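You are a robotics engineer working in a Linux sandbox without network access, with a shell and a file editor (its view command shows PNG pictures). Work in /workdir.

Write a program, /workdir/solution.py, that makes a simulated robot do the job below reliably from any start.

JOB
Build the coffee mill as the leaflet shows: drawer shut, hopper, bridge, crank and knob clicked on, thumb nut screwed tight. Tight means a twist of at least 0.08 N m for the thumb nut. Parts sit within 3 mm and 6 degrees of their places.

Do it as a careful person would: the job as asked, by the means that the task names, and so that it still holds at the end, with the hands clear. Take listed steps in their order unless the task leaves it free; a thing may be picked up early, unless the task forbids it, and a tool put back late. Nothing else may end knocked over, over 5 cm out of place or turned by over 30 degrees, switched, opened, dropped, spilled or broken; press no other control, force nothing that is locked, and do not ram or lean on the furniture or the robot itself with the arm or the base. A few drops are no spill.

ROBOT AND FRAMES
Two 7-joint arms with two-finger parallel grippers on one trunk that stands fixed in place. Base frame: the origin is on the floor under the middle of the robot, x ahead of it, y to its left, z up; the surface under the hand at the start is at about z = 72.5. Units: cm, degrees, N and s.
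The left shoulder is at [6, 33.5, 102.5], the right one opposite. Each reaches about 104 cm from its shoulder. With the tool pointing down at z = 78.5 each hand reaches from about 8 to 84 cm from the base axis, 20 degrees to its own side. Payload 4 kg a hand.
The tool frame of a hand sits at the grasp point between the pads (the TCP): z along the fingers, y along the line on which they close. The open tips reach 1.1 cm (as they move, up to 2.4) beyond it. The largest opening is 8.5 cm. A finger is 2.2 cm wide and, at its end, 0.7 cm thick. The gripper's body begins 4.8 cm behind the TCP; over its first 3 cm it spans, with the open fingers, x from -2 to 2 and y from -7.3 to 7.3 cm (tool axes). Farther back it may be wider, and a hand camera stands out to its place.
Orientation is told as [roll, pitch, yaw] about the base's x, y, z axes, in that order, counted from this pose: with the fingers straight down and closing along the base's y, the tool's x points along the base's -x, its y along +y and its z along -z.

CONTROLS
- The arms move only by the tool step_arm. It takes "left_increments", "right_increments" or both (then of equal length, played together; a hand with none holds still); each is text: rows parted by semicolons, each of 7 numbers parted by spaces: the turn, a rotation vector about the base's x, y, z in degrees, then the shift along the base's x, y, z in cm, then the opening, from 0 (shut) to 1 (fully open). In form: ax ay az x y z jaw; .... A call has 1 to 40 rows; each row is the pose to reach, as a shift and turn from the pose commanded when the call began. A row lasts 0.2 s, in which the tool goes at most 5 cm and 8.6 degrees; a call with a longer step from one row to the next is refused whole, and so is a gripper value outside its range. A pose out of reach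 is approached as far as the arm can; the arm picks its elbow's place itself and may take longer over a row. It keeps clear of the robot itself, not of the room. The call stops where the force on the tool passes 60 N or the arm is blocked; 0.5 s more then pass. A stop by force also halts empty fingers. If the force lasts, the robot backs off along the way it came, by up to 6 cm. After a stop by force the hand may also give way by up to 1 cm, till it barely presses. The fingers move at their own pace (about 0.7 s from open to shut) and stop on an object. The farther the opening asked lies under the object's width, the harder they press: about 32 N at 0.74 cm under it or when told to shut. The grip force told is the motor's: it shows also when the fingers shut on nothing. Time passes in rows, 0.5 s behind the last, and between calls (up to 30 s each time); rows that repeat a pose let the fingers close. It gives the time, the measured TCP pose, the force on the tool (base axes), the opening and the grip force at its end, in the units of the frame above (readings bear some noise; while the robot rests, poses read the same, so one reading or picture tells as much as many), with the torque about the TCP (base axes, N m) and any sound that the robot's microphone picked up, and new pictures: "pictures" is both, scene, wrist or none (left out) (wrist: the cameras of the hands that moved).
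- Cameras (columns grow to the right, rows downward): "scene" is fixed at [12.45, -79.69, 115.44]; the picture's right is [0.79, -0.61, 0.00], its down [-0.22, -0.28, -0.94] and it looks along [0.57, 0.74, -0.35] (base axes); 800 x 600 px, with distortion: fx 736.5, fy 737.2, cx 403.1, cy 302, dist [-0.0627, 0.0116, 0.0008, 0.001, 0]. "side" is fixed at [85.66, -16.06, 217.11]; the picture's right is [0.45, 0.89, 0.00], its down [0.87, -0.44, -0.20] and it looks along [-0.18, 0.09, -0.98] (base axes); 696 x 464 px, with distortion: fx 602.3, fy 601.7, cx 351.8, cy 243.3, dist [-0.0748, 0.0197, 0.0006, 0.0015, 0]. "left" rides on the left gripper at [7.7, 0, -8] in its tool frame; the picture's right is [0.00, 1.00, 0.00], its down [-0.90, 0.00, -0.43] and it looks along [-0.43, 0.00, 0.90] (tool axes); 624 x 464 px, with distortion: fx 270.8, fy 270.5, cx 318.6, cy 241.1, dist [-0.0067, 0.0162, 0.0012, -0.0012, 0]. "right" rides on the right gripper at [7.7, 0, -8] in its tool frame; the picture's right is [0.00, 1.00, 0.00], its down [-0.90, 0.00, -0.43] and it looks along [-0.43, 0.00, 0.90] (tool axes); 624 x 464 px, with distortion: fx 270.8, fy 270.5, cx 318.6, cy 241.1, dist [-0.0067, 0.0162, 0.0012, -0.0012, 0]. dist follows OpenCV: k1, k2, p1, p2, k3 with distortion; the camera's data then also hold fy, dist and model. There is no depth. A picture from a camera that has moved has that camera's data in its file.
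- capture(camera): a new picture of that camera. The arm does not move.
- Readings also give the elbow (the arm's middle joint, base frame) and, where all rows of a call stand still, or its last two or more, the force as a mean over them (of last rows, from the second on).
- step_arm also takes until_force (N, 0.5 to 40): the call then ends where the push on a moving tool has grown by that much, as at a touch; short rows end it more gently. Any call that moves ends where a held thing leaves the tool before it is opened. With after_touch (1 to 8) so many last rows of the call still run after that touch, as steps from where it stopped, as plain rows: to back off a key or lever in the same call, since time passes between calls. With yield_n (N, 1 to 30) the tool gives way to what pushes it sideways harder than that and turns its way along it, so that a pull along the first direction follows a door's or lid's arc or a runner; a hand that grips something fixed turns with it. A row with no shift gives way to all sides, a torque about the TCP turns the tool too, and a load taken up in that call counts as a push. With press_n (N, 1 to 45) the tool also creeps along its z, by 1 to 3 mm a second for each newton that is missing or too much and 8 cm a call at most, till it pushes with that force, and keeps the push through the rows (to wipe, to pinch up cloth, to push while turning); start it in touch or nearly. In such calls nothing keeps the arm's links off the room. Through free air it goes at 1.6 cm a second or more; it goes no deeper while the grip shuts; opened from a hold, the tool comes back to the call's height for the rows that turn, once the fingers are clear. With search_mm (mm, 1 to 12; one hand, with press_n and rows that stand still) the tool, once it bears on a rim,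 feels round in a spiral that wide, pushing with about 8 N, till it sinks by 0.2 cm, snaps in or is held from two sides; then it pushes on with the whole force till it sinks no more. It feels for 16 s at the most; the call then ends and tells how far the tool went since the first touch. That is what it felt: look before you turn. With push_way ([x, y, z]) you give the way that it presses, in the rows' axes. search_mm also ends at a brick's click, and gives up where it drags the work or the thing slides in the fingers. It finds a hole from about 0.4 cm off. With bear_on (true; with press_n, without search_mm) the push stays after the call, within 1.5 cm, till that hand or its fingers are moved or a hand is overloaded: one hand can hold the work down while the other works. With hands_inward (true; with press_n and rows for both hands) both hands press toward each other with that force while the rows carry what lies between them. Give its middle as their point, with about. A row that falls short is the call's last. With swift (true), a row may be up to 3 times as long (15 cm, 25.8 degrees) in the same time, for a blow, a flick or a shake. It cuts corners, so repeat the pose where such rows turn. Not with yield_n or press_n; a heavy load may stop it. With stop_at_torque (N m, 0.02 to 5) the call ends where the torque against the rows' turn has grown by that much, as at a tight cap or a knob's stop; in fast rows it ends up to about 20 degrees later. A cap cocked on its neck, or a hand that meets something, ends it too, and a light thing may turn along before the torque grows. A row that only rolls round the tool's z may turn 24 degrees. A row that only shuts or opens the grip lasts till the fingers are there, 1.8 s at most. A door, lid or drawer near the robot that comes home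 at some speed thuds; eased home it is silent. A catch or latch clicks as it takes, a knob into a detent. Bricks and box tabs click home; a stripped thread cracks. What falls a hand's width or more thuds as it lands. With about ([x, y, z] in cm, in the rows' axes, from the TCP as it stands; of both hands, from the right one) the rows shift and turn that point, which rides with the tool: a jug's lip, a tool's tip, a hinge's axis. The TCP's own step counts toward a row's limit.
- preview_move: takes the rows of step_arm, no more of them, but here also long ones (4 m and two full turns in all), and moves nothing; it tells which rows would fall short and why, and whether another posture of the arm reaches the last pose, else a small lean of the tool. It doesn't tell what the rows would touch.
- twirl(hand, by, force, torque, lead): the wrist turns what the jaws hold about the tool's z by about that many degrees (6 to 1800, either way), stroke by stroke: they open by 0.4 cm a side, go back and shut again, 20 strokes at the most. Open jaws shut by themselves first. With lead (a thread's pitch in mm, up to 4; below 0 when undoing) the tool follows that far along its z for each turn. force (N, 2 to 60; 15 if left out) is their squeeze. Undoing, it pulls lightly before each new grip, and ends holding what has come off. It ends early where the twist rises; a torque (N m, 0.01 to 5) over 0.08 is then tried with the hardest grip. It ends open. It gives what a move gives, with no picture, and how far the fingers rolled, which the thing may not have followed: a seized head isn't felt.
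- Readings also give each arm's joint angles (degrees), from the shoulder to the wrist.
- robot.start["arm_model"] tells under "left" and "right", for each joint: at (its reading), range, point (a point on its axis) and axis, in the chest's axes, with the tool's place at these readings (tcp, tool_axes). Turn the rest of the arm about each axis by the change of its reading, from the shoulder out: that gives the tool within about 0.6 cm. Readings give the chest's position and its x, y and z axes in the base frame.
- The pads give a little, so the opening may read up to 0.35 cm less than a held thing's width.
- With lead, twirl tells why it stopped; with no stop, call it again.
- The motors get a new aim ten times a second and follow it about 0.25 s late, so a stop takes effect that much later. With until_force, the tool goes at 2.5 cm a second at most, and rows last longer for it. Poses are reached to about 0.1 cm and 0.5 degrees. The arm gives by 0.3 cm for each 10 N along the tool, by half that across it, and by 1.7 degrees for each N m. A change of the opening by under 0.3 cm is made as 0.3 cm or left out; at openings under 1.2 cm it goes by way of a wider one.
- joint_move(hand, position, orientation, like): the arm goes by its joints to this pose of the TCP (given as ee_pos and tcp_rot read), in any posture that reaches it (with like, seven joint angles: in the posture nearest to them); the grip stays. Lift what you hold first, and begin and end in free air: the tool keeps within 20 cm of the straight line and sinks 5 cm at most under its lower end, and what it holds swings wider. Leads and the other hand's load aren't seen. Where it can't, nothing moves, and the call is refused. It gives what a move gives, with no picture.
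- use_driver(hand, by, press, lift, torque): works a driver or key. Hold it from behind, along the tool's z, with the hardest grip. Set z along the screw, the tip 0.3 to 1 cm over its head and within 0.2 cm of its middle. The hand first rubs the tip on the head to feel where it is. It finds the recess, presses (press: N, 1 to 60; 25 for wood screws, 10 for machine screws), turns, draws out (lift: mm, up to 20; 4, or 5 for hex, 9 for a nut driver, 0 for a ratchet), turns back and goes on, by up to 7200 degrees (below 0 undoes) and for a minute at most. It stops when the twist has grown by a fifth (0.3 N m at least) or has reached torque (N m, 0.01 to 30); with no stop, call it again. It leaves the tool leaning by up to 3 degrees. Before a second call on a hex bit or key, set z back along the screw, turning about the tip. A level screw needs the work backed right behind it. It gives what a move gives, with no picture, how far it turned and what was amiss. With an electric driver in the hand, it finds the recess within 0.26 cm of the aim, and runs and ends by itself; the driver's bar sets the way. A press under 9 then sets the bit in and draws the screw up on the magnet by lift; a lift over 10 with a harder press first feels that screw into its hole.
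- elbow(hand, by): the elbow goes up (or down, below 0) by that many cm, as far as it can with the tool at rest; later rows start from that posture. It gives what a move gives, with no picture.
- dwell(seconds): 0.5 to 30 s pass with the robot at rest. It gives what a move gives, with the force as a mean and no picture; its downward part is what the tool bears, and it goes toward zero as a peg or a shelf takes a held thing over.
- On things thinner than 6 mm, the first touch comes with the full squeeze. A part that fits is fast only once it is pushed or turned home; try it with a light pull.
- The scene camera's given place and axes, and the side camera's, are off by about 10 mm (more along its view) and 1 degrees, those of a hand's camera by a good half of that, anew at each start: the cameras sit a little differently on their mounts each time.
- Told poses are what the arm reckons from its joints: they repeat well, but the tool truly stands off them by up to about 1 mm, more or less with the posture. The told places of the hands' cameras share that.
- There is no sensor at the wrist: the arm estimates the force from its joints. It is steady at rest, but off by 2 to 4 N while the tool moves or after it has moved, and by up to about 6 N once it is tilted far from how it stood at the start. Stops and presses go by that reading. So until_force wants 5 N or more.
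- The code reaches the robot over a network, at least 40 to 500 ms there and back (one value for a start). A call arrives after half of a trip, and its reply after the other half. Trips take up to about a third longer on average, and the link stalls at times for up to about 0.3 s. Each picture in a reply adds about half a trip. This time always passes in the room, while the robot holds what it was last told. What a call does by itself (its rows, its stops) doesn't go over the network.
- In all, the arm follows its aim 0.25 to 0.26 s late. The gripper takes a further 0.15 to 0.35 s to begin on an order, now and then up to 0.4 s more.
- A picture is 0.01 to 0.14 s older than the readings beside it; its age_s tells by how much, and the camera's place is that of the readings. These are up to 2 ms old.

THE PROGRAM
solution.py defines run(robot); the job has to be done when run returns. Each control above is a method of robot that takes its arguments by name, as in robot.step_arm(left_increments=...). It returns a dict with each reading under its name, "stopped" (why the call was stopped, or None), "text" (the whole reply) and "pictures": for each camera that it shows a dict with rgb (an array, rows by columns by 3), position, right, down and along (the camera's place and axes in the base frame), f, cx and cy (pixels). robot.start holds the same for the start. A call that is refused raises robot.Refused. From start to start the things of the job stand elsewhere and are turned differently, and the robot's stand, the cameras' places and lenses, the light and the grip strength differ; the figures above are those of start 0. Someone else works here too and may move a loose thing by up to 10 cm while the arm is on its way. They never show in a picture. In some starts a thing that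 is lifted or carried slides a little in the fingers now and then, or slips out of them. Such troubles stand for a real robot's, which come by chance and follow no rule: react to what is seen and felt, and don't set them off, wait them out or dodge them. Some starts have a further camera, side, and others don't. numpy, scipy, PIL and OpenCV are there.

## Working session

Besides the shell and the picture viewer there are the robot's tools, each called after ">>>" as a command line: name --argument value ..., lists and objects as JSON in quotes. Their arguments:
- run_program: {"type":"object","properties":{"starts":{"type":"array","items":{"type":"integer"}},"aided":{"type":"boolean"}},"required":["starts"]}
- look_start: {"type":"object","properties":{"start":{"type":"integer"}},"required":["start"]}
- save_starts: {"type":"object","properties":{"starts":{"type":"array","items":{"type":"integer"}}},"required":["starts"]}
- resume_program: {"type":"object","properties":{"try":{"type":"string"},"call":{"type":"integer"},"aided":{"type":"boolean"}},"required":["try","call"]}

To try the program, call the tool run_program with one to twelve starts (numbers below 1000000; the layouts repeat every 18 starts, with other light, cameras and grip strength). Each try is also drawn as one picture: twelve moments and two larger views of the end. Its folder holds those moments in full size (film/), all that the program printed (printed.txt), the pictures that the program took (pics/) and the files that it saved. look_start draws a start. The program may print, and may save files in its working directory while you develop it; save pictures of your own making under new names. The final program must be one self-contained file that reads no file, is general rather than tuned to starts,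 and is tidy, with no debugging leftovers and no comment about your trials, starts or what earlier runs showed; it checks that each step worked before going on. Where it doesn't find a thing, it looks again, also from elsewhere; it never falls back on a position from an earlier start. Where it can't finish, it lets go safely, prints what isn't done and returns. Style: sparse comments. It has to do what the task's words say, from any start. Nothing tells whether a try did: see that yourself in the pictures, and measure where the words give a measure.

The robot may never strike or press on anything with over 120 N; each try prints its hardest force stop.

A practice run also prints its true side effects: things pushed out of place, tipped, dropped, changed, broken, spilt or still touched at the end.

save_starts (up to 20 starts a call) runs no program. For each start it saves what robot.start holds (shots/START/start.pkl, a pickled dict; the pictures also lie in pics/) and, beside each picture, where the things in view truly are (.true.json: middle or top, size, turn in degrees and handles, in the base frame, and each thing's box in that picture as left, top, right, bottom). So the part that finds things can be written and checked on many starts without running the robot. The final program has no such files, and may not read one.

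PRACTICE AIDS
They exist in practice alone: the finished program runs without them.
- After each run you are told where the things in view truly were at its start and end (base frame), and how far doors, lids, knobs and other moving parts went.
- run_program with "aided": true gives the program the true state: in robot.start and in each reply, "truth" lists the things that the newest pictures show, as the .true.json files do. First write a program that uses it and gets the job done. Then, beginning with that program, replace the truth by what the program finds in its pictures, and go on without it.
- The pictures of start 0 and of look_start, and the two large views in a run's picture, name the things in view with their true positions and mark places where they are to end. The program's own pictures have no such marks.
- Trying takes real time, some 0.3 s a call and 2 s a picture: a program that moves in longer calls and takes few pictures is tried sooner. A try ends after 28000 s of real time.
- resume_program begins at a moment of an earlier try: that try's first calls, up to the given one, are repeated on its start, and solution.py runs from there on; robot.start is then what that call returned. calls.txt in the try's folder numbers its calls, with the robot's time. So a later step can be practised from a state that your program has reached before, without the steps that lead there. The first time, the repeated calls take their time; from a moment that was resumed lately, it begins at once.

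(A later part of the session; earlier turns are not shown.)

```bash
cd /workdir && ls && wc -l *.py && cat vis.py
```

```text
__pycache__
arm.py
collect.py
dev.py
hand.py
mech.py
mont.py
mounts.pkl
names.py
old
pics
r1.py
refine.py
runs
shapes.py
shots
solution.py
start0
state.pkl
t2.py
t4.py
truth.py
v
vis.py
   46 arm.py
   22 collect.py
   51 dev.py
   63 hand.py
   86 mech.py
   18 mont.py
    2 names.py
   57 r1.py
   53 refine.py
   27 shapes.py
   22 solution.py
   19 t2.py
   22 t4.py
   15 truth.py
  364 vis.py
  867 total
import copy

import cv2
import numpy as np
from scipy.spatial.transform import Rotation

TABLE = 72.5
UP = np.array([0.0, 0.0, 1.0])
TOOL_DOWN = np.diag([-1.0, 1.0, -1.0])


def turn(vector):
    return cv2.Rodrigues(np.radians(np.asarray(vector, float)))[0]


def turn_of(matrix):
    return np.degrees(Rotation.from_matrix(matrix).as_rotvec())


def unit(v):
    return np.asarray(v, float) / max(np.linalg.norm(v), 1e-9)


def wrap(angle, period=360.0):
    return (angle + period / 2) % period - period / 2


class Pose:
    def __init__(self, p=(0, 0, 0), R=None):
        self.p = np.array(p, float)
        self.R = np.eye(3) if R is None else np.array(R, float)

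    def __matmul__(self, other):
        if isinstance(other, Pose):
            return Pose(self.p + self.R @ other.p, self.R @ other.R)
        return np.asarray(other, float) @ self.R.T + self.p

    def inv(self):
        return Pose(-self.R.T @ self.p, self.R.T)

    def moved(self, shift):
        return Pose(self.p + shift, self.R)

    def nudged(self, d):
        return Pose(self.p + d[:3], turn(d[3:6]) @ self.R)

    @property
    def yaw(self):
        return np.degrees(np.arctan2(self.R[1, 0] - self.R[0, 1], self.R[0, 0] + self.R[1, 1]))

    @property
    def tilt(self):
        return np.degrees(np.arccos(np.clip(self.R[2, 2], -1, 1)))


def flat(x, y, z, yaw=0.0):
    return Pose((x, y, z), turn((0, 0, yaw)))


# ---------------------------------------------------------------- shapes

class Block:
    def __init__(self, x, y, z, cut=None):
        self.low, self.high = np.array([x, y, z], float).T
        self.cut = cut

    def depth(self, points):
        return np.minimum(points - self.low, self.high - points).min(-1)

    def edges(self, step):
        axes = np.eye(3)
        for k in range(3):
            i, j = (k + 1) % 3, (k + 2) % 3
            count = max(1, round((self.high[k] - self.low[k]) / step))
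            for a in (-1, 1):
                for b in (-1, 1):
                    p = np.zeros((count, 3))
                    p[:, k] = self.low[k] + (np.arange(count) + 0.5) / count * (self.high[k] - self.low[k])
                    p[:, i] = (self.high if a > 0 else self.low)[i]
                    p[:, j] = (self.high if b > 0 else self.low)[j]
                    yield p, axes[k], a * axes[i], b * axes[j], True


class Lathe:
    """A profile of (radius, height) corners, anticlockwise, turned about its z."""
    CELL = 0.02

    def __init__(self, profile, pose=None, cut=None):
        self.profile = np.array(profile, float)
        self.pose = pose or Pose()
        self.cut = cut
        self.low = self.profile[:, 1].min() - 0.3
        cells = (self.profile - (0, self.low)) / self.CELL
        inner = np.zeros((int(cells[:, 1].max()) + 16, int(cells[:, 0].max()) + 16), np.uint8)
        cv2.fillPoly(inner, [np.round(cells).astype(np.int32)], 1)
        self.field = self.CELL * (cv2.distanceTransform(inner, cv2.DIST_L2, 3) - cv2.distanceTransform(1 - inner, cv2.DIST_L2, 3))

    def depth(self, points):
        q = self.pose.inv() @ points
        rows = np.clip(((q[..., 2] - self.low) / self.CELL + 0.5).astype(int), 0, self.field.shape[0] - 1)
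        cols = np.minimum((np.hypot(q[..., 0], q[..., 1]) / self.CELL + 0.5).astype(int), self.field.shape[1] - 1)
        return self.field[rows, cols]

    def edges(self, step):
        def ring(angle, r, z):
            return np.stack(np.broadcast_arrays(r * np.cos(angle), r * np.sin(angle), z), -1) @ self.pose.R.T

        runs = np.roll(self.profile, -1, 0) - self.profile
        normals = runs[:, ::-1] * (1, -1) / np.linalg.norm(runs, axis=1)[:, None]
        for k, (r, z) in enumerate(self.profile):
            if r > 0:
                count = max(12, round(2 * np.pi * r / step))
                a = np.arange(count) * 2 * np.pi / count
                yield (self.pose.p + ring(a, r, z), ring(a + np.pi / 2, 1, 0), ring(a, *normals[k - 1]), ring(a, *normals[k]),
                       normals[k - 1] @ normals[k] < 0.7)
            length = np.linalg.norm(runs[k])
            if normals[k, 0] > 0.05 and length > 0.15 and not self.cut:
                count, half = max(1, round(length / step)), np.pi / 48
                a = np.repeat(np.arange(48) * 2 * half, count)
                along = self.profile[k] + np.tile((np.arange(count) + 0.5) / count, 48)[:, None] * runs[k]
                yield (self.pose.p + ring(a, *along.T), ring(a, *runs[k] / length), ring(a - half, *normals[k]),
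                       ring(a + half, *normals[k]), False)


class Shape:
    def __init__(self, *solids, step=0.25):
        self.solids = solids
        columns = []
        for n, solid in enumerate(solids):
            for m, (p, tangent, a, b, sharp) in enumerate(solid.edges(step)):
                if solid.cut:
                    a, b = (np.where((u @ solid.cut > 0.1)[..., None], u, -u) for u in (a, b))
                columns.append([np.broadcast_to(v, p.shape) for v in (p, tangent, a, b)]
                               + [np.full(len(p), sharp), np.full(len(p), 100 * n + m)])
        columns = [np.concatenate(c) for c in zip(*columns)]
        surface = np.abs(self.depth(columns[0])) < 0.035
        self.points, self.tangents, self.side_a, self.side_b, self.sharp, self.ids = (c[surface] for c in columns)
        self.low, self.high = self.points.min(0), self.points.max(0)
        self.middle = (self.low + self.high) / 2
        self.ray = np.arange(0.1, np.linalg.norm(self.high - self.low), min(0.25, step * 0.6))

    def depth(self, points):
        depth = self.solids[0].depth(points)
        for s in self.solids[1:]:
            if s.cut:
                depth = np.minimum(depth, -np.maximum(s.depth(points), s.depth(points - s.cut)))
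            else:
                depth = np.maximum(depth, s.depth(points))
        return depth

    def seen_from(self, eye):
        """Indices of the edge points that show from there, and which of them are outlines."""
        rays = eye - self.points
        rays /= np.linalg.norm(rays, axis=1)[:, None]
        a, b = (rays * self.side_a).sum(1) > 0, (rays * self.side_b).sum(1) > 0
        index = np.flatnonzero(((a != b) | (a & self.sharp)) & (np.abs((rays * self.tangents).sum(1)) < 0.96))
        depth = self.depth(self.points[index, None] + rays[index, None] * self.ray[:, None])
        index = index[(depth < 0.05 - 0.04 * np.minimum(self.ray, 4)).all(1)]
        return index, (a != b)[index]


# ---------------------------------------------------------------- pictures

CAMERA = Pose((7.7, 0.0, -8.02), turn((0, -25.5, 0)) @ turn((0, 0, 90)))


def tip_reach(gap):
    return np.sqrt(5.7 ** 2 - (gap / 2 - 0.6) ** 2) - 3.28


def sample(image, pixels):
    flat_list = pixels.reshape(-1, 2).astype(np.float32)
    count = len(flat_list)
    grid = np.resize(flat_list, (count // 512 + 1, 512, 2))
    values = cv2.remap(image, grid, None, cv2.INTER_LINEAR)
    return values.reshape(-1, *image.shape[2:])[:count].reshape(*pixels.shape[:-1], *image.shape[2:])


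class View:
    """A hand camera's picture. mount is that camera's correction, shared by all its pictures."""

    def __init__(self, picture, mount, gap):
        self.rgb = np.asarray(picture["rgb"])[:, :, :3]
        axes = Rotation.from_matrix(np.array([picture[k] for k in ("right", "down", "along")]).T).as_matrix()
        self.told = Pose(picture["position"], axes)
        self.tool = self.told @ CAMERA.inv()
        self.mount = mount
        self.focal = np.array([picture["f"], picture.get("fy", picture["f"])])
        self.centre = np.array([picture["cx"], picture["cy"]])
        self.dist = picture.get("dist", np.zeros(5))
        self.smooth = cv2.GaussianBlur(self.rgb.astype(np.float32), (0, 0), 0.7)
        self.slope_x = cv2.Sobel(self.smooth, -1, 1, 0, scale=1 / 8)
        self.slope_y = cv2.Sobel(self.smooth, -1, 0, 1, scale=1 / 8)
        self.gap, self.maps = gap, {}
        self.mask_hand()

    def mask_hand(self):
        self.clear = np.zeros(self.rgb.shape[:2], np.float32)
        self.clear[3:-3, 3:-3] = 1
        half, tip = self.gap / 2, tip_reach(self.gap)
        pad = [(x, y, z) for x in (-1.15, 1.15) for y in (half - 0.05, half + 0.8) for z in (tip + 0.05, tip - 3.9)]
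        link = [(x, y, z) for x in (-2.0, 2.0) for y, z in ((half, tip - 3.8), (half + 3.2, tip - 3.6), (7.5, -6), (0, -6))]
        body = [(x, y, z) for x in (-3.9, 3.9) for y in (0, 3.9) for z in (-6.0, -7.0)]
        for corners in (pad, link, body):
            for side in (1, -1):
                outline = self.project(self.tool @ (np.array(corners) * (1, side, 1)))
                cv2.fillConvexPoly(self.clear, cv2.convexHull(np.round(outline).astype(np.int32)), 0)
        self.clear = cv2.erode(self.clear, np.ones((5, 5)))

    def in_tool(self):
        twin = copy.copy(self)
        twin.told, twin.tool = CAMERA, Pose()
        return twin

    def pose(self, extra=0.0):
        d = self.mount + extra
        return self.told @ Pose(d[:3], turn(d[3:]))

    def project(self, points, extra=0.0):
        q = self.pose(extra).inv() @ points
        depth = np.maximum(q[..., 2], 0.3)
        x, y = np.clip(q[..., 0] / depth, -3, 3), np.clip(q[..., 1] / depth, -3, 3)
        k1, k2, p1, p2, k3 = self.dist
        r2 = np.minimum(x * x + y * y, 2.5)
        gain = 1 + r2 * (k1 + r2 * (k2 + r2 * k3))
        bent = (x * gain + 2 * p1 * x * y + p2 * (r2 + 2 * x * x), y * gain + 2 * p2 * x * y + p1 * (r2 + 2 * y * y))
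        return np.stack(bent, -1) * self.focal + self.centre

    def outline(self, shape, pose):
        """The shape's visible edge points: indices, outline flags, pixels and normals in the picture."""
        index, outer = shape.seen_from(pose.inv() @ self.pose().p)
        pixels = self.project(pose @ shape.points[index])
        along = self.project(pose @ (shape.points[index] + 0.05 * shape.tangents[index])) - pixels
        normals = along[:, ::-1] * (1, -1) / (np.linalg.norm(along, axis=1)[:, None] + 1e-9)
        keep = sample(self.clear, pixels) > 0.99
        return index[keep], outer[keep], pixels[keep], normals[keep]

    def contrast(self, pixels, normals):
        """Strength of an edge that runs across the normals, relative to the brightness there."""
        gx, gy = sample(self.slope_x, pixels), sample(self.slope_y, pixels)
        across = np.linalg.norm(gx * normals[..., :1] + gy * normals[..., 1:], axis=-1)
        along = np.linalg.norm(gx * normals[..., 1:] - gy * normals[..., :1], axis=-1)
        return across, across ** 2 / (across ** 2 + along ** 2 + 1e-3)

    def edge_map(self, blur):
        """For each of eight directions, how near a clear edge of that direction is."""
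        if blur not in self.maps:
            gx, gy = self.slope_x, self.slope_y
            xx, xy, yy = (gx * gx).sum(2), (gx * gy).sum(2), (gy * gy).sum(2)
            strength, angle = np.sqrt(xx + yy), np.arctan2(2 * xy, xx - yy) / 2
            grid = np.stack(np.meshgrid(*map(np.arange, strength.shape[::-1])), -1)
            across = np.stack([np.cos(angle), np.sin(angle)], -1)
            ridge = (strength >= sample(strength, grid + across)) & (strength >= sample(strength, grid - across))
            clear = strength ** 2 / (strength ** 2 + 25) * ridge * self.clear
            disc = cv2.getStructuringElement(cv2.MORPH_ELLIPSE, (2 * blur + 1,) * 2)
            layers = [clear * np.cos(angle - k * np.pi / 8) ** 16 for k in range(8)]
            self.maps[blur] = np.array([cv2.GaussianBlur(cv2.dilate(layer.astype(np.float32), disc), (0, 0), 0.7 * blur) for layer in layers])
        return self.maps[blur]

    def scores(self, shape, pose, shifts, blur):
        """A rough match for the pose at each of the shifts, as a sum and the most it could be."""
        index, outer, _, normals = self.outline(shape, pose)
        pick = slice(None, None, len(index) // 90 + 1)
        weight = np.where(outer[pick], 1.0, 0.4) * (len(index) // 90 + 1)
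        layer = np.round(np.arctan2(normals[pick, 1], normals[pick, 0]) / np.pi * 8).astype(int) % 8
        pixels = np.round(self.project(pose @ shape.points[index[pick]] + shifts[:, None])).astype(int)
        cols, rows = (np.clip(pixels[..., k], 0, self.clear.shape[1 - k] - 1) for k in (0, 1))
        return self.edge_map(blur)[layer, rows, cols] @ weight, self.clear[rows, cols] @ weight

    def find_edges(self, pixels, normals, reach):
        """Offset of the likeliest edge along each normal, and how clear it is (0 to 1)."""
        offsets = np.arange(-np.ceil(reach) - 1, np.ceil(reach) + 1.01, 0.5)
        spots = pixels[:, None] + normals[:, None] * offsets[:, None]
        strength, straight = self.contrast(spots, normals[:, None])
        peak = np.zeros(strength.shape, bool)
        peak[:, 1:-1] = (strength[:, 1:-1] >= strength[:, :-2]) & (strength[:, 1:-1] > strength[:, 2:])
        clear = strength ** 2 / (strength ** 2 + 25) * straight ** 3 * peak * sample(self.clear, spots)
        best = np.clip((clear * strength ** 0.3 * np.exp(-(offsets / reach) ** 2)).argmax(1), 2, len(offsets) - 3)
        rows = np.arange(len(best))
        a, b, c = (strength[rows, best + k] for k in (-2, 0, 2))
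        shift = np.clip((a - c) / (2 * np.minimum(a - 2 * b + c, -1e-3)), -0.5, 0.5)
        return offsets[best] + shift, clear[rows, best]


FREE = (3.0, 3.0, 3.0, 30.0, 30.0, 30.0)
LEVEL = (3.0, 3.0, 0.1, 0.02, 0.02, 30.0)
GRIPPED = (0.3, 0.02, 0.3, 0.2, 4.0, 0.2)
MOUNT_SPREAD = np.array([0.5, 0.5, 0.7, 0.7, 0.7, 0.7])


def fit(shape, start, views, spread=FREE, reaches=(8, 5, 3, 2, 2), calibrate=False, pivot=None):
    """Moves the shape's edges onto those in the pictures; spread (cm, degrees) says how far it may stray."""
    size = 12 if calibrate else 6
    prior = 1 / np.concatenate([spread, MOUNT_SPREAD])[:size] ** 2
    steps = np.eye(12) * np.tile([0.01] * 3 + [0.1] * 3, 2)
    pivot = start @ shape.middle if pivot is None else np.asarray(pivot, float)
    strayed = np.zeros(12)

    def placed(d):
        return Pose(pivot + d[:3], turn(d[3:6])) @ start.moved(-pivot)

    for reach in reaches:
        pose, nearby = placed(strayed), [placed(strayed + d) for d in steps[:size]]
        rows = []
        for view in views:
            index, outer, pixels, normals = view.outline(shape, pose)
            if len(index):
                offset, clear = view.find_edges(pixels, normals, reach)
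                slopes = [((view.project(near @ shape.points[index], d[6:]) - pixels) * normals).sum(1) / d.sum()
                          for near, d in zip(nearby, steps)]
                rows.append((np.array(slopes).T, offset, clear * np.where(outer, 1.0, 0.5)))
        if not rows:
            break
        slopes, offset, clear = (np.concatenate(c) for c in zip(*rows))
        strayed[6:] = views[0].mount
        change = np.zeros(size)
        for width in (reach, reach * 0.6, reach * 0.4, reach * 0.3):
            weight = clear / (1 + ((offset - slopes @ change) / width) ** 2) ** 2 / (0.5 * reach) ** 2
            change = np.linalg.solve((slopes.T * weight) @ slopes + np.diag(prior), slopes.T @ (weight * offset) - prior * strayed[:size])
        strayed[:size] += change
        views[0].mount[:] = strayed[6:]
    return placed(strayed)


def match(shape, pose, views, slack=1.0):
    """The share of the shape's outline that the pictures bear out."""
    hits = total = 0.0
    for view in views:
        index, outer, pixels, normals = view.outline(shape, pose)
        if len(index):
            offset, clear = view.find_edges(pixels, normals, 2 * slack)
            weight = np.where(outer, 1.0, 0.4)
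            hits += (weight * clear * np.exp(-(offset / slack) ** 2 / 2)).sum()
            total += weight.sum()
    return hits / (total + 5)


def best_fit(shape, starts, views, spread=FREE, pivot=None, keep=3):
    """The best of the fits from several starting poses, and its match."""
    rough = [fit(shape, start, views, spread, (6, 4, 3), pivot=pivot) for start in starts]
    rough.sort(key=lambda pose: -match(shape, pose, views, 1.5))
    fine = [fit(shape, pose, views, spread, (3, 2, 2, 1.5), pivot=pivot) for pose in rough[:keep]]
    return max(((pose, match(shape, pose, views)) for pose in fine), key=lambda found: found[1])


def grid(*axes):
    return np.stack(np.meshgrid(*axes, indexing="ij"), -1).reshape(-1, len(axes))


def search(shape, poses, shifts, views, blur, count=6, apart=0.2):
    """The likeliest of the poses, each tried at all the shifts."""
    table = []
    for pose in poses:
        hits, most = np.sum([view.scores(shape, pose, shifts, blur) for view in views], 0)
        table.append(hits / (most + 10))
    table, found = np.array(table), []
    for k in np.argsort(-table, axis=None)[:300]:
        pose = poses[k // len(shifts)].moved(shifts[k % len(shifts)])
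        corners = pose @ grid(*zip(shape.low, shape.high))
        if all(np.linalg.norm(corners - other, axis=1).max() > apart for _, other in found):
            found.append((pose, corners))
        if len(found) == count:
            break
    return [pose for pose, _ in found]
```

```bash
cd /workdir && cat shapes.py names.py hand.py arm.py collect.py
```

```text
from vis import *


def tube(inner, outer, low, high, x=0.0, cut=None):
    return Lathe([(inner, low), (outer, low), (outer, high), (inner, high)], Pose((x, 0, 0)), cut)


LID = Shape(Block((-5.92, 5.92), (-5.92, 5.92), (6.15, 8.2)), step=0.3)
CASE = Shape(*LID.solids, Block((-5.4, 5.4), (-5.4, 5.4), (1.1, 6.2)), Block((-6.5, 6.5), (-5.4, 6.5), (0.0, 1.2)),
             Block((-3.77, 3.77), (-5.4, 4.5), (1.2, 5.2), cut=(0, -1, 0)), tube(0, 2.18, 6.2, 8.2, cut=(0, 0, 1)), step=0.4)
DRAWER = Shape(Block((-3.7, 3.7), (-0.1, 8.8), (0.0, 3.72)), Block((-3.3, 3.3), (-0.05, 8.8), (0.38, 3.72), cut=(0, 0.6, 0.6)),
               Block((-3.35, 3.35), (8.78, 9.2), (0.2, 3.54)), Block((-4.34, 4.34), (-0.76, -0.06), (0.0, 4.35)),
               Lathe([(0, 0.7), (0.4, 0.7), (0.4, 1.5), (1.0, 1.85), (1.0, 2.55), (0.7, 2.9), (0, 2.9)], Pose((0, 0, 2.2), turn((90, 0, 0)))),
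               step=0.35)
RING = Shape(Lathe([(1.44, 0), (1.82, 0), (2.03, 0.21), (2.03, 3.0), (1.62, 3.0)]), step=0.2)
SPINDLE = Shape(Lathe([(0, 0), (0.2, 0), (0.33, 0.15), (0.33, 0.95), (1.25, 0.95), (1.25, 1.65), (0.55, 3.5), (0.49, 3.5), (0.49, 8.9),
                       (0.37, 8.9), (0.37, 10.2), (0.29, 10.2), (0.29, 11.0), (0.19, 11.15), (0, 11.15)]), step=0.2)
HOPPER = Shape(Lathe([(2.12, 0), (2.98, 0), (2.98, 0.21), (2.5, 0.26), (2.5, 1.1), (2.95, 1.4), (3.61, 1.9), (4.1, 2.5), (4.34, 3.2),
                      (4.43, 4.0), (4.25, 4.0), (4.12, 3.2), (3.85, 2.55), (3.36, 2.0), (2.12, 1.24)]), step=0.3)
BRIDGE = Shape(tube(0.63, 1.07, 0.74, 2.08), Block((-4.91, -0.8), (-0.68, 0.68), (0.76, 1.18)), Block((0.8, 4.91), (-0.68, 0.68), (0.76, 1.18)),
               Block((-4.91, -4.56), (-0.68, 0.68), (0, 0.86)), Block((4.56, 4.91), (-0.68, 0.68), (0, 0.86)), step=0.2)
COLLAR = Shape(tube(0.63, 1.45, 0, 0.8), step=0.15)
CRANK = Shape(tube(0.48, 0.96, 0, 1.17), Block((0.7, 7.3), (-0.57, 0.57), (0.38, 0.8)), tube(0, 0.78, 0.07, 1.02, 7.7),
              Lathe([(0, 0.8), (0.32, 0.8), (0.32, 2.08), (0.22, 2.2), (0, 2.2)], Pose((7.7, 0, 0))), step=0.2)
NUT = Shape(Lathe([(0.33, 0), (1.17, 0), (1.17, 1.14), (0.87, 1.14), (0.8, 1.44), (0.47, 1.7), (0, 1.8), (0, 0.9), (0.33, 0.9)]), step=0.15)
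KNOB = Shape(Lathe([(0.42, 0), (0.86, 0), (0.86, 1.4), (1.13, 1.7), (1.31, 2.05), (1.34, 2.5), (1.2, 2.9), (0.9, 3.25), (0.45, 3.44),
                    (0, 3.5), (0, 1.3), (0.42, 1.3)]), step=0.15)
from shapes import *
NAMES={'case':('coffee mill case',CASE),'drawer':('grounds drawer',DRAWER),'ring':('burr ring',RING),'spindle':('burr spindle',SPINDLE),'hopper':('bean hopper',HOPPER),'bridge':('bearing bridge',BRIDGE),'collar':('notched collar',COLLAR),'crank':('mill crank',CRANK),'nut':('thumb nut',NUT),'knob':('crank knob',KNOB)}
from vis import *

OPEN = 8.5


def tool_pose(p, yaw, lean=(0, 0, 0)):
    return Pose(p, turn(lean) @ turn((0, 0, yaw)) @ TOOL_DOWN)


class Hand:
    def __init__(self, robot, name):
        self.robot, self.name = robot, name
        self.side = 1 if name == "left" else -1
        self.mount = np.zeros(6)
        self.offset = np.zeros(3)
        self.read(robot.start)
        self.aim, self.jaw = self.at, self.gap

    def read(self, reply):
        rot = Rotation.from_euler("xyz", reply[self.name + "_tcp_rot"], degrees=True).as_matrix()
        self.at = Pose(np.array(reply[self.name + "_ee_pos"]) + self.offset, rot @ TOOL_DOWN)
        self.gap = reply[self.name + "_finger_gap"]
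        self.force = np.array(reply[self.name + "_wrist_force"])
        self.joints = np.array(reply[self.name + "_joint angles"])
        self.reply = reply
        return reply

    def play(self, poses, jaw=None, **options):
        self.jaw = self.jaw if jaw is None else jaw
        opening = np.clip(self.jaw / OPEN, 0, 1)
        rows = "; ".join(" ".join(f"{v:.3f}" for v in (*turn_of(p.R @ self.aim.R.T), *(p.p - self.aim.p), opening)) for p in poses)
        reply = self.read(self.robot.step_arm(**{self.name + "_increments": rows}, **options))
        self.aim = poses[-1]
        if reply["stopped"] or "press_n" in options or "yield_n" in options or np.linalg.norm(self.at.p - self.aim.p) > 0.8:
            self.aim = self.at
        return reply

    def go(self, *targets, jaw=None, speed=4.0, hold=0, **options):
        poses, last = [], self.aim
        for target in targets:
            shift, spin = target.p - last.p, turn_of(target.R @ last.R.T)
            count = int(np.ceil(max(np.linalg.norm(shift) / speed, np.linalg.norm(spin) / min(8, 4 * speed), 1)))
            poses += [last.nudged(np.concatenate([shift, spin]) * k / count) for k in range(1, count + 1)]
            last = target
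        poses += [last] * hold
        for k in range(0, len(poses), 40):
            reply = self.play(poses[k:k + 40], jaw, **options)
            if reply["stopped"]:
                break
        return reply

    def grip(self, gap):
        return self.play([self.aim], gap)

    def look(self):
        view = View(self.robot.capture(camera=self.name)["pictures"][self.name], self.mount, self.gap)
        self.offset += 0.3 * (view.tool.p - self.at.p)
        self.aim = self.at = view.tool
        return view

    def facing(self, point, R, distance):
        """The tool pose with these axes from which the camera sees the point in its middle."""
        return Pose(np.asarray(point) - R @ (CAMERA @ (0, 0, distance)), R)
from shapes import *

OPEN = 8.5


def tool_pose(p, yaw=0.0, lean=(0, 0, 0)):
    return Pose(p, turn(lean) @ turn((0, 0, yaw)) @ TOOL_DOWN)


def swing(a, b):
    """The shortest turn that takes direction a to direction b."""
    axis = np.cross(a, b)
    return unit(axis) * np.degrees(np.arctan2(np.linalg.norm(axis), a @ b))


class Arm:
    def __init__(self, model, chest):
        self.zero = np.array(model["at"])
        self.low, self.high = np.array(model["range"]).T
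        self.points, self.axes = chest @ model["point"], np.array(model["axis"]) @ chest.R.T
        self.tool = chest @ Pose(model["tcp"], np.array(model["tool_axes"]).T)
        self.roll_sense = np.sign(self.axes[6] @ self.tool.R[:, 2])

    def forward(self, joints):
        moved, points, axes = Pose(), [], []
        for point, axis, angle in zip(self.points, self.axes, joints - self.zero):
            points.append(moved @ point)
            axes.append(moved.R @ axis)
            R = turn(axis * angle)
            moved = moved @ Pose(point - R @ point, R)
        return moved @ self.tool, np.array(points), np.array(axes)

    def solve(self, target, joints):
        """The nearest posture that points the tool as the target does, or None."""
        joints = np.array(joints, float)
        for _ in range(40):
            tool, points, axes = self.forward(joints)
            miss = np.concatenate([target.p - tool.p, 30 * np.radians(swing(tool.R[:, 2], target.R[:, 2]))])
            if np.linalg.norm(miss) < 0.2:
                twist = Pose(R=tool.R.T @ target.R).yaw
                joints[6] = wrap(joints[6] + self.roll_sense * twist)
                return joints
            slopes = np.hstack([np.cross(axes, tool.p - points), 30 * axes]).T
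            step = np.degrees(slopes.T @ np.linalg.solve(slopes @ slopes.T + 2 * np.eye(6), miss))
            joints[:6] = np.clip(joints + step * min(1, 12 / np.abs(step).max()), self.low, self.high)[:6]
        return None
import sys; sys.path.insert(0,'/workdir')
from mech import *
def run(robot):
    L=Hand(robot,'left'); R=Hand(robot,'right')
    T={t['name']:t for t in robot.start['truth']}
    t=T['coffee mill case']; case=flat(*t['centre'][:2],72.5,t['yaw'])
    LOG=[]
    step=robot.step_arm
    class P:
        start=robot.start; capture=robot.capture
        def step_arm(self,**k):
            r=step(**k); LOG.append({a:r[a] for a in r if a!='pictures' and a!='truth'}); return r
    L.robot=R.robot=P()
    home=lambda h: h.go(tool_pose((38,h.side*38,106),0))
    home(R); home(L)
    for h in (L,R):
        for k,(x,y) in enumerate([(42,36),(58,36),(60,12),(42,12)]):
            h.go(tool_pose((x,h.side*y,98),0),hold=1); v=look(h,f'ov_{h.name[0]}{k}'); T.update(v.truth)
        try: calibrate(h,case)
        except Exception as e: print(e)
        h.go(h.aim.moved((0,0,8))); home(h)
    pickle.dump(dict(T=T,ml=L.mount,mr=R.mount,log=LOG,start={a:b for a,b in robot.start.items() if a!='pictures'}),open('data.pkl','wb'))
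```

```bash
cd /workdir && cat mech.py dev.py mont.py truth.py
```

```text
import sys; sys.path.insert(0,'/workdir')
from hand import *
from names import *
import pickle,json,os
np.set_printoptions(precision=2,suppress=True,linewidth=200)
def extra(r):
    std=('t:','left_','right_','chest','left joints','right joints')
    return ' | '.join(l for l in r['text'].split('\n') if not l.startswith(std))
def say(tag,h):
    r=h.reply; print(f"{tag}: t={r['t']} at={h.at.p} aim={h.aim.p} gap={h.gap} grip={r[h.name+'_grip_force']} F={h.force} T={r[h.name+'_ft_torque']} {extra(r)[:260]}")
def shot(h,name):
    r=h.robot.capture(camera=h.name); P=dict(r['pictures'][h.name]); P['gap']=h.gap; P['mount']=h.mount.copy(); P['truth']=r.get('truth')
    pickle.dump(P,open(name+'.pkl','wb')); cv2.imwrite(name+'.png',P['rgb'][:,:,::-1])
    v=View(P,h.mount,h.gap); v.truth={t['name']:t for t in r.get('truth') or []}
    return v
def look(h,name):
    v=shot(h,name); h.offset+=0.3*(v.tool.p-h.at.p); h.aim=h.at=v.tool; return v
def truth(robot,cam='side'):
    return {t['name']:t for t in robot.capture(camera=cam)['truth']}
def tp(T,n):
    t=T.get(NAMES[n][0]); 
    if t: print('  truth',n,t['centre'],'yaw',t['yaw'],'tilt',t['tilt'],t['foot_top_z'])
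def calibrate(h,case):
    V=[]
    top=case@(0,0,8.2)
    for k,(yaw,pitch,d) in enumerate([(0,-20,20),(0,0,16),(90,0,24),(90,22,18),(180,0,16)]):
        R=turn((0,0,h.side*yaw))@turn((0,pitch,0))@TOOL_DOWN
        h.go(h.facing(top,R,d),hold=1); V.append(look(h,f'cal_{h.name[0]}{k}'))
    p=fit(LID,case,V,(3,3,1,.01,.01,10),(20,14,10,6,4,3,2,2,1.5,1.5),True)
    print('calib',h.name,h.mount,p.p,p.yaw,match(CASE,p,V)); return p
def from_truth(n,t,V):
    S=NAMES[n][1]; mid=(S.low+S.high)/2
    best=None
    for a in (range(0,360,30) if t['tilt']>0 else [0]):
        R=turn(t['tilt']*np.array([np.cos(np.radians(a)),np.sin(np.radians(a)),0]))@turn((0,0,t['yaw']))
        p=Pose(np.array(t['centre'])-R@mid,R)
        p=fit(S,p,V,(1,1,.1,2,2,2) if t['tilt'] else (1,1,.1,.02,.02,2),(8,6,4,3,2,2))
        s=match(S,p,V)
        if best is None or s>best[0]: best=(s,p)
    print('  fit',n,'%.2f'%best[0],best[1].p,'tilt %.1f yaw %.1f'%(best[1].tilt,best[1].yaw))
    return best[1]
def save(**k): pickle.dump(k,open('/workdir/state.pkl','wb'))
def state(): return pickle.load(open('/workdir/state.pkl','rb'))
def resume(robot):
    L=Hand(robot,'left'); R=Hand(robot,'right'); S=state()
    L.mount[:]=S['ml']; R.mount[:]=S['mr']; L.offset[:]=S['ol']; R.offset[:]=S['orr']
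    for h in (L,R):
        h.read(robot.start); h.aim=h.at
        h.jaw=0 if robot.start[h.name+"_grip_force"]>5 else h.gap
    return L,R,S
def watch(h,point,name,d=20,az=0,down=10):
    # the other hand looks at a point from its own side
    Rm=turn((0,0,az))@turn((-h.side*(90-down),0,0))@turn((0,25.5,0))@TOOL_DOWN
    h.go(h.facing(point,Rm,d),hold=1); return look(h,name)
def survey(h,n,c,d=16,yaws=(0,90)):
    V=[]
    for k,y in enumerate(yaws):
        h.go(h.facing(c,turn((0,0,h.side*y))@TOOL_DOWN,d),hold=1); V.append(look(h,f'{n}_{k}'))
    return V
def inhand(h,n,held,name):
    v=look(h,name).in_tool(); S=NAMES[n][1]
    starts=search(S,[Pose(R=turn((0,a,0)))@held for a in np.arange(-10,10.1,1)],grid(np.arange(-.8,.81,.1),[0],np.arange(-.6,1.21,.1)),[v],2)
    p,s=best_fit(S,[held]+starts,[v],GRIPPED,(0,0,0))
    print('  inhand',n,'%.2f'%s,'shift',p@(held.inv().p),'turn',turn_of(p.R@held.R.T)); return p

def grasp_pose(z,gap,yaw=0,x=0):
    # tool pose in the part's frame with the finger tips at height z
    return Pose((x,0,z+tip_reach(gap)),turn((0,0,yaw))@TOOL_DOWN)
def upright(p): return flat(*p.p,0)
def keep(S,L,R):
    S.update(ml=L.mount,mr=R.mount,ol=L.offset,orr=R.offset); save(**S)
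def held_ok(h):
    assert h.gap>0.15, 'dropped'
def locate(h,n,T,d=17,yaws=(0,90)):
    t=T[NAMES[n][0]]
    V=survey(h,n,t['centre'],d,yaws); return from_truth(n,t,V)
def pick(h,g,opening,lift=12):
    h.go(g@Pose((0,0,-7)),jaw=opening); h.go(g,speed=1.5,until_force=8); say('down',h)
    h.grip(0); say('grip',h)
    h.go(h.aim.moved((0,0,2)),speed=1); h.go(h.aim.moved((0,0,lift-2)),speed=3); say('lift',h); held_ok(h)
def park(h): h.go(h.aim.moved((0,0,max(0,100-h.aim.p[2]))),tool_pose((48,h.side*32,103),h.side*30),jaw=8.5)
def press(h,pose,force,tag):
    h.go(pose.moved((0,0,0.6)),speed=2,until_force=8); say(tag+' near',h)
    for f in force:
        h.play([h.aim]*6,press_n=f); say(f'{tag} {f}',h)
        if 'heard' in h.reply['text']: break
import pickle,glob,cv2,numpy as np
from vis import *
from mont import mont
np.set_printoptions(precision=3,suppress=True,linewidth=200)
def load(f,mount,gap=None):
    P=pickle.load(open(f,'rb')); v=View(P,mount,gap if gap is not None else P.get('gap',8.5)); v.name=f; return v
def draw(v,items,half=None,out=450,centre=None,mask=True):
    shape,pose=items[0]
    px=v.project(pose@shape.points); c=(px.min(0)+px.max(0))/2 if centre is None else v.project(np.array(centre))
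    h=half or max(px.max(0)-px.min(0))*0.6+4
    s=out/(2*h)
    M=np.array([[s,0,out/2-s*c[0]],[0,s,out/2-s*c[1]]])
    im=cv2.warpAffine(np.ascontiguousarray(v.rgb[:,:,::-1]),M,(out,out),flags=cv2.INTER_CUBIC)
    im=(255*(im/255.)**0.75).astype(np.uint8)
    if mask:
        m=cv2.warpAffine(v.clear,M,(out,out))>0.5
        cs,_=cv2.findContours(m.astype(np.uint8),cv2.RETR_LIST,cv2.CHAIN_APPROX_NONE); cv2.drawContours(im,cs,-1,(255,128,0),1)
    for shape,pose in items:
        idx,outer,px,n=v.outline(shape,pose)
        for q,o in zip(px*s+M[:,2],outer):
            cv2.circle(im,(int(q[0]*16),int(q[1]*16)),20,(0,0,255) if o else (255,255,0),-1,cv2.LINE_AA,4)
    return im
def resid(shape,pose,views,reach=3):
    D={}
    for v in views:
        idx,outer,px,n=v.outline(shape,pose)
        if not len(idx): continue
        off,cl=v.find_edges(px,n,reach)
        J=[((v.project(pose@(shape.points[idx]+0.01*s[idx]))-px)*n).sum(1)/0.01 for s in (shape.side_a,shape.side_b)]
        for k,i in enumerate(idx): D.setdefault(shape.ids[i],[]).append((J[0][k],J[1][k],off[k],cl[k],i))
    for i in sorted(D):
        a=np.array(D[i])
        if len(a)<8: continue
        j=int(a[0,4]); sa,sb=shape.side_a[j],shape.side_b[j]
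        w=a[:,3].copy(); x=np.zeros(2); J=a[:,:2]
        for it in range(8):
            w=a[:,3]/(1+((a[:,2]-J@x)/(1.5 if it<3 else 0.6))**2)**2
            x=np.linalg.solve((J.T*w)@J+np.eye(2)*100,J.T@(w*a[:,2]))
        print(i,len(a),'clear %.2f'%a[:,3].mean(),'pt',shape.points[j].round(2),'move',(x[0]*sa+x[1]*sb).round(3),'rms %.2f'%np.sqrt((w*(a[:,2]-J@x)**2).sum()/w.sum()))
def ortho(v,pose,half,res=50):
    g=np.arange(-half*res,half*res)/res
    X,Y=np.meshgrid(g,-g); P=pose@np.stack([X,Y,0*X],-1)
    px=v.project(P).astype(np.float32)
    im=cv2.remap(np.ascontiguousarray(v.rgb[:,:,::-1]),px,None,cv2.INTER_CUBIC)
    im=(255*(im/255.)**0.7).astype(np.uint8)
    o=im.copy()
    for k in range(-int(half),int(half)+1):
        a=int(half*res+k*res); cv2.line(o,(a,0),(a,len(g)),(255,255,0) if k else (0,0,255),1); cv2.line(o,(0,a),(len(g),a),(255,255,0) if k else (0,0,255),1)
    return cv2.addWeighted(im,0.7,o,0.3,0)
def ld(f):
    P=pickle.load(open(f,'rb')); v=View(P,P['mount'],P['gap']); v.name=f; v.truth={t['name']:t for t in P.get('truth') or []}; return v
import sys,cv2,numpy as np
def mont(files,out,cols=3,scale=1.0,crop=None,label=True):
    ims=[]
    for f in files:
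        im=cv2.imread(f) if isinstance(f,str) else f
        if crop: im=im[crop[1]:crop[3],crop[0]:crop[2]]
        im=cv2.resize(im,None,fx=scale,fy=scale,interpolation=cv2.INTER_CUBIC if scale>1 else cv2.INTER_AREA)
        if label and isinstance(f,str): cv2.putText(im,f.split('/')[-1][:-4],(3,14),0,.45,(0,255,255),1)
        ims.append(im)
    h=max(i.shape[0] for i in ims); w=max(i.shape[1] for i in ims)
    cols=min(cols,len(ims))
    M=np.zeros((h*((len(ims)+cols-1)//cols),w*cols,3),np.uint8)
    for k,i in enumerate(ims): M[k//cols*h:k//cols*h+i.shape[0],k%cols*w:k%cols*w+i.shape[1]]=i
    cv2.imwrite(out,M)
if __name__=='__main__':
    import argparse
    a=argparse.ArgumentParser(); a.add_argument('f',nargs='+'); a.add_argument('-o',default='v/m.png'); a.add_argument('-c',type=int,default=3); a.add_argument('-s',type=float,default=1); a.add_argument('-r',type=lambda s:[int(x) for x in s.split(',')])
    a=a.parse_args(); mont(a.f,a.o,a.c,a.s,a.r)
import json,glob,pickle
def things(s):
    T={}
    for f in glob.glob(f'shots/{s}/pics/*.true.json'):
        for t in json.load(open(f))['things']:
            T.setdefault(t['name'],t)
    return T
if __name__=='__main__':
  for s in range(18):
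    T=things(s)
    d=pickle.load(open(f'shots/{s}/start.pkl','rb'))
    print('--',s,list(d['pictures']),d['left_ee_pos'],d['right_ee_pos'])
    for n in sorted(T):
        t=T[n]
        print('  ',n[:18].ljust(18),t['centre'],t['size'],t['yaw'],t['tilt'],t['foot_top_z'][0])
```

```bash
cd /workdir && sed -i 's/start=robot.start; capture=robot.capture/start=robot.start; capture=staticmethod(robot.capture)/' collect.py && cp collect.py solution.py && ls runs | tail -20
```

```text
013_start27
014_start27
015_start27
016_start27
017_start11
018_start11
019_start11
020_start11
021_start11
022_start11
023_start11
024_start36
024_start37
024_start38
024_start39
024_start40
024_start41
024_start42
024_start43
024_start44
```

>>> run_program --starts '[36]' --aided true

```text
start 36: the program ran to its end; ended at 59 s after 42 calls; force stops 0; side effects: none; picture: runs/025_start36/film.png
truly, at the start (base frame, cm): coffee mill case middle [58.5, -5.7, 76.6], turned 171.0 degrees; grounds drawer middle [53.7, 24.0, 75.5], turned -74.0 degrees; burr ring middle [70.0, 35.1, 74.5], turned -121.0 degrees; burr spindle middle [72.8, 17.2, 79.1], turned -91.0 degrees; notched collar middle [78.0, -41.5, 72.9], turned -75.0 degrees; bean hopper middle [75.0, -22.3, 75.3], turned -28.0 degrees; bearing bridge middle [72.8, 26.4, 74.3], turned -20.0 degrees; mill crank middle [51.0, -31.3, 74.4], turned 162.0 degrees; thumb nut middle [52.5, -40.1, 73.8], turned -23.0 degrees; crank knob middle [79.8, -34.6, 73.7], turned 26.0 degrees; green prep board middle [61.5, -29.9, 72.9], turned -104.0 degrees; cream prep board middle [62.9, 22.9, 73.4], turned -91.0 degrees
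truly, at the end (base frame, cm): coffee mill case middle [58.5, -5.7, 76.6], turned 171.0 degrees; grounds drawer middle [53.7, 24.0, 75.5], turned -74.0 degrees; burr ring middle [70.0, 35.1, 74.5], turned -121.0 degrees; burr spindle middle [72.8, 17.2, 79.1], turned -91.0 degrees; notched collar middle [78.0, -41.5, 72.9], turned -75.0 degrees; bean hopper middle [75.0, -22.3, 75.3], turned -28.0 degrees; bearing bridge middle [72.8, 26.4, 74.3], turned -20.0 degrees; mill crank middle [51.0, -31.3, 74.4], turned 162.0 degrees; thumb nut middle [52.5, -40.1, 73.8], turned -23.0 degrees; crank knob middle [79.8, -34.6, 73.7], turned 26.0 degrees; green prep board middle [61.5, -29.9, 72.9], turned -104.0 degrees; cream prep board middle [62.9, 22.9, 73.4], turned -91.0 degrees
calib left [-0.33 -0.26  0.12 -0.42 -0.24 -0.02] [58.66 -5.5  72.52] 170.70266345744935 0.7223180638192075
calib right [-0.18  0.3   0.72 -0.08 -0.22  0.06] [58.57 -5.64 72.54] 170.72856535962043 0.6708148685509033
```

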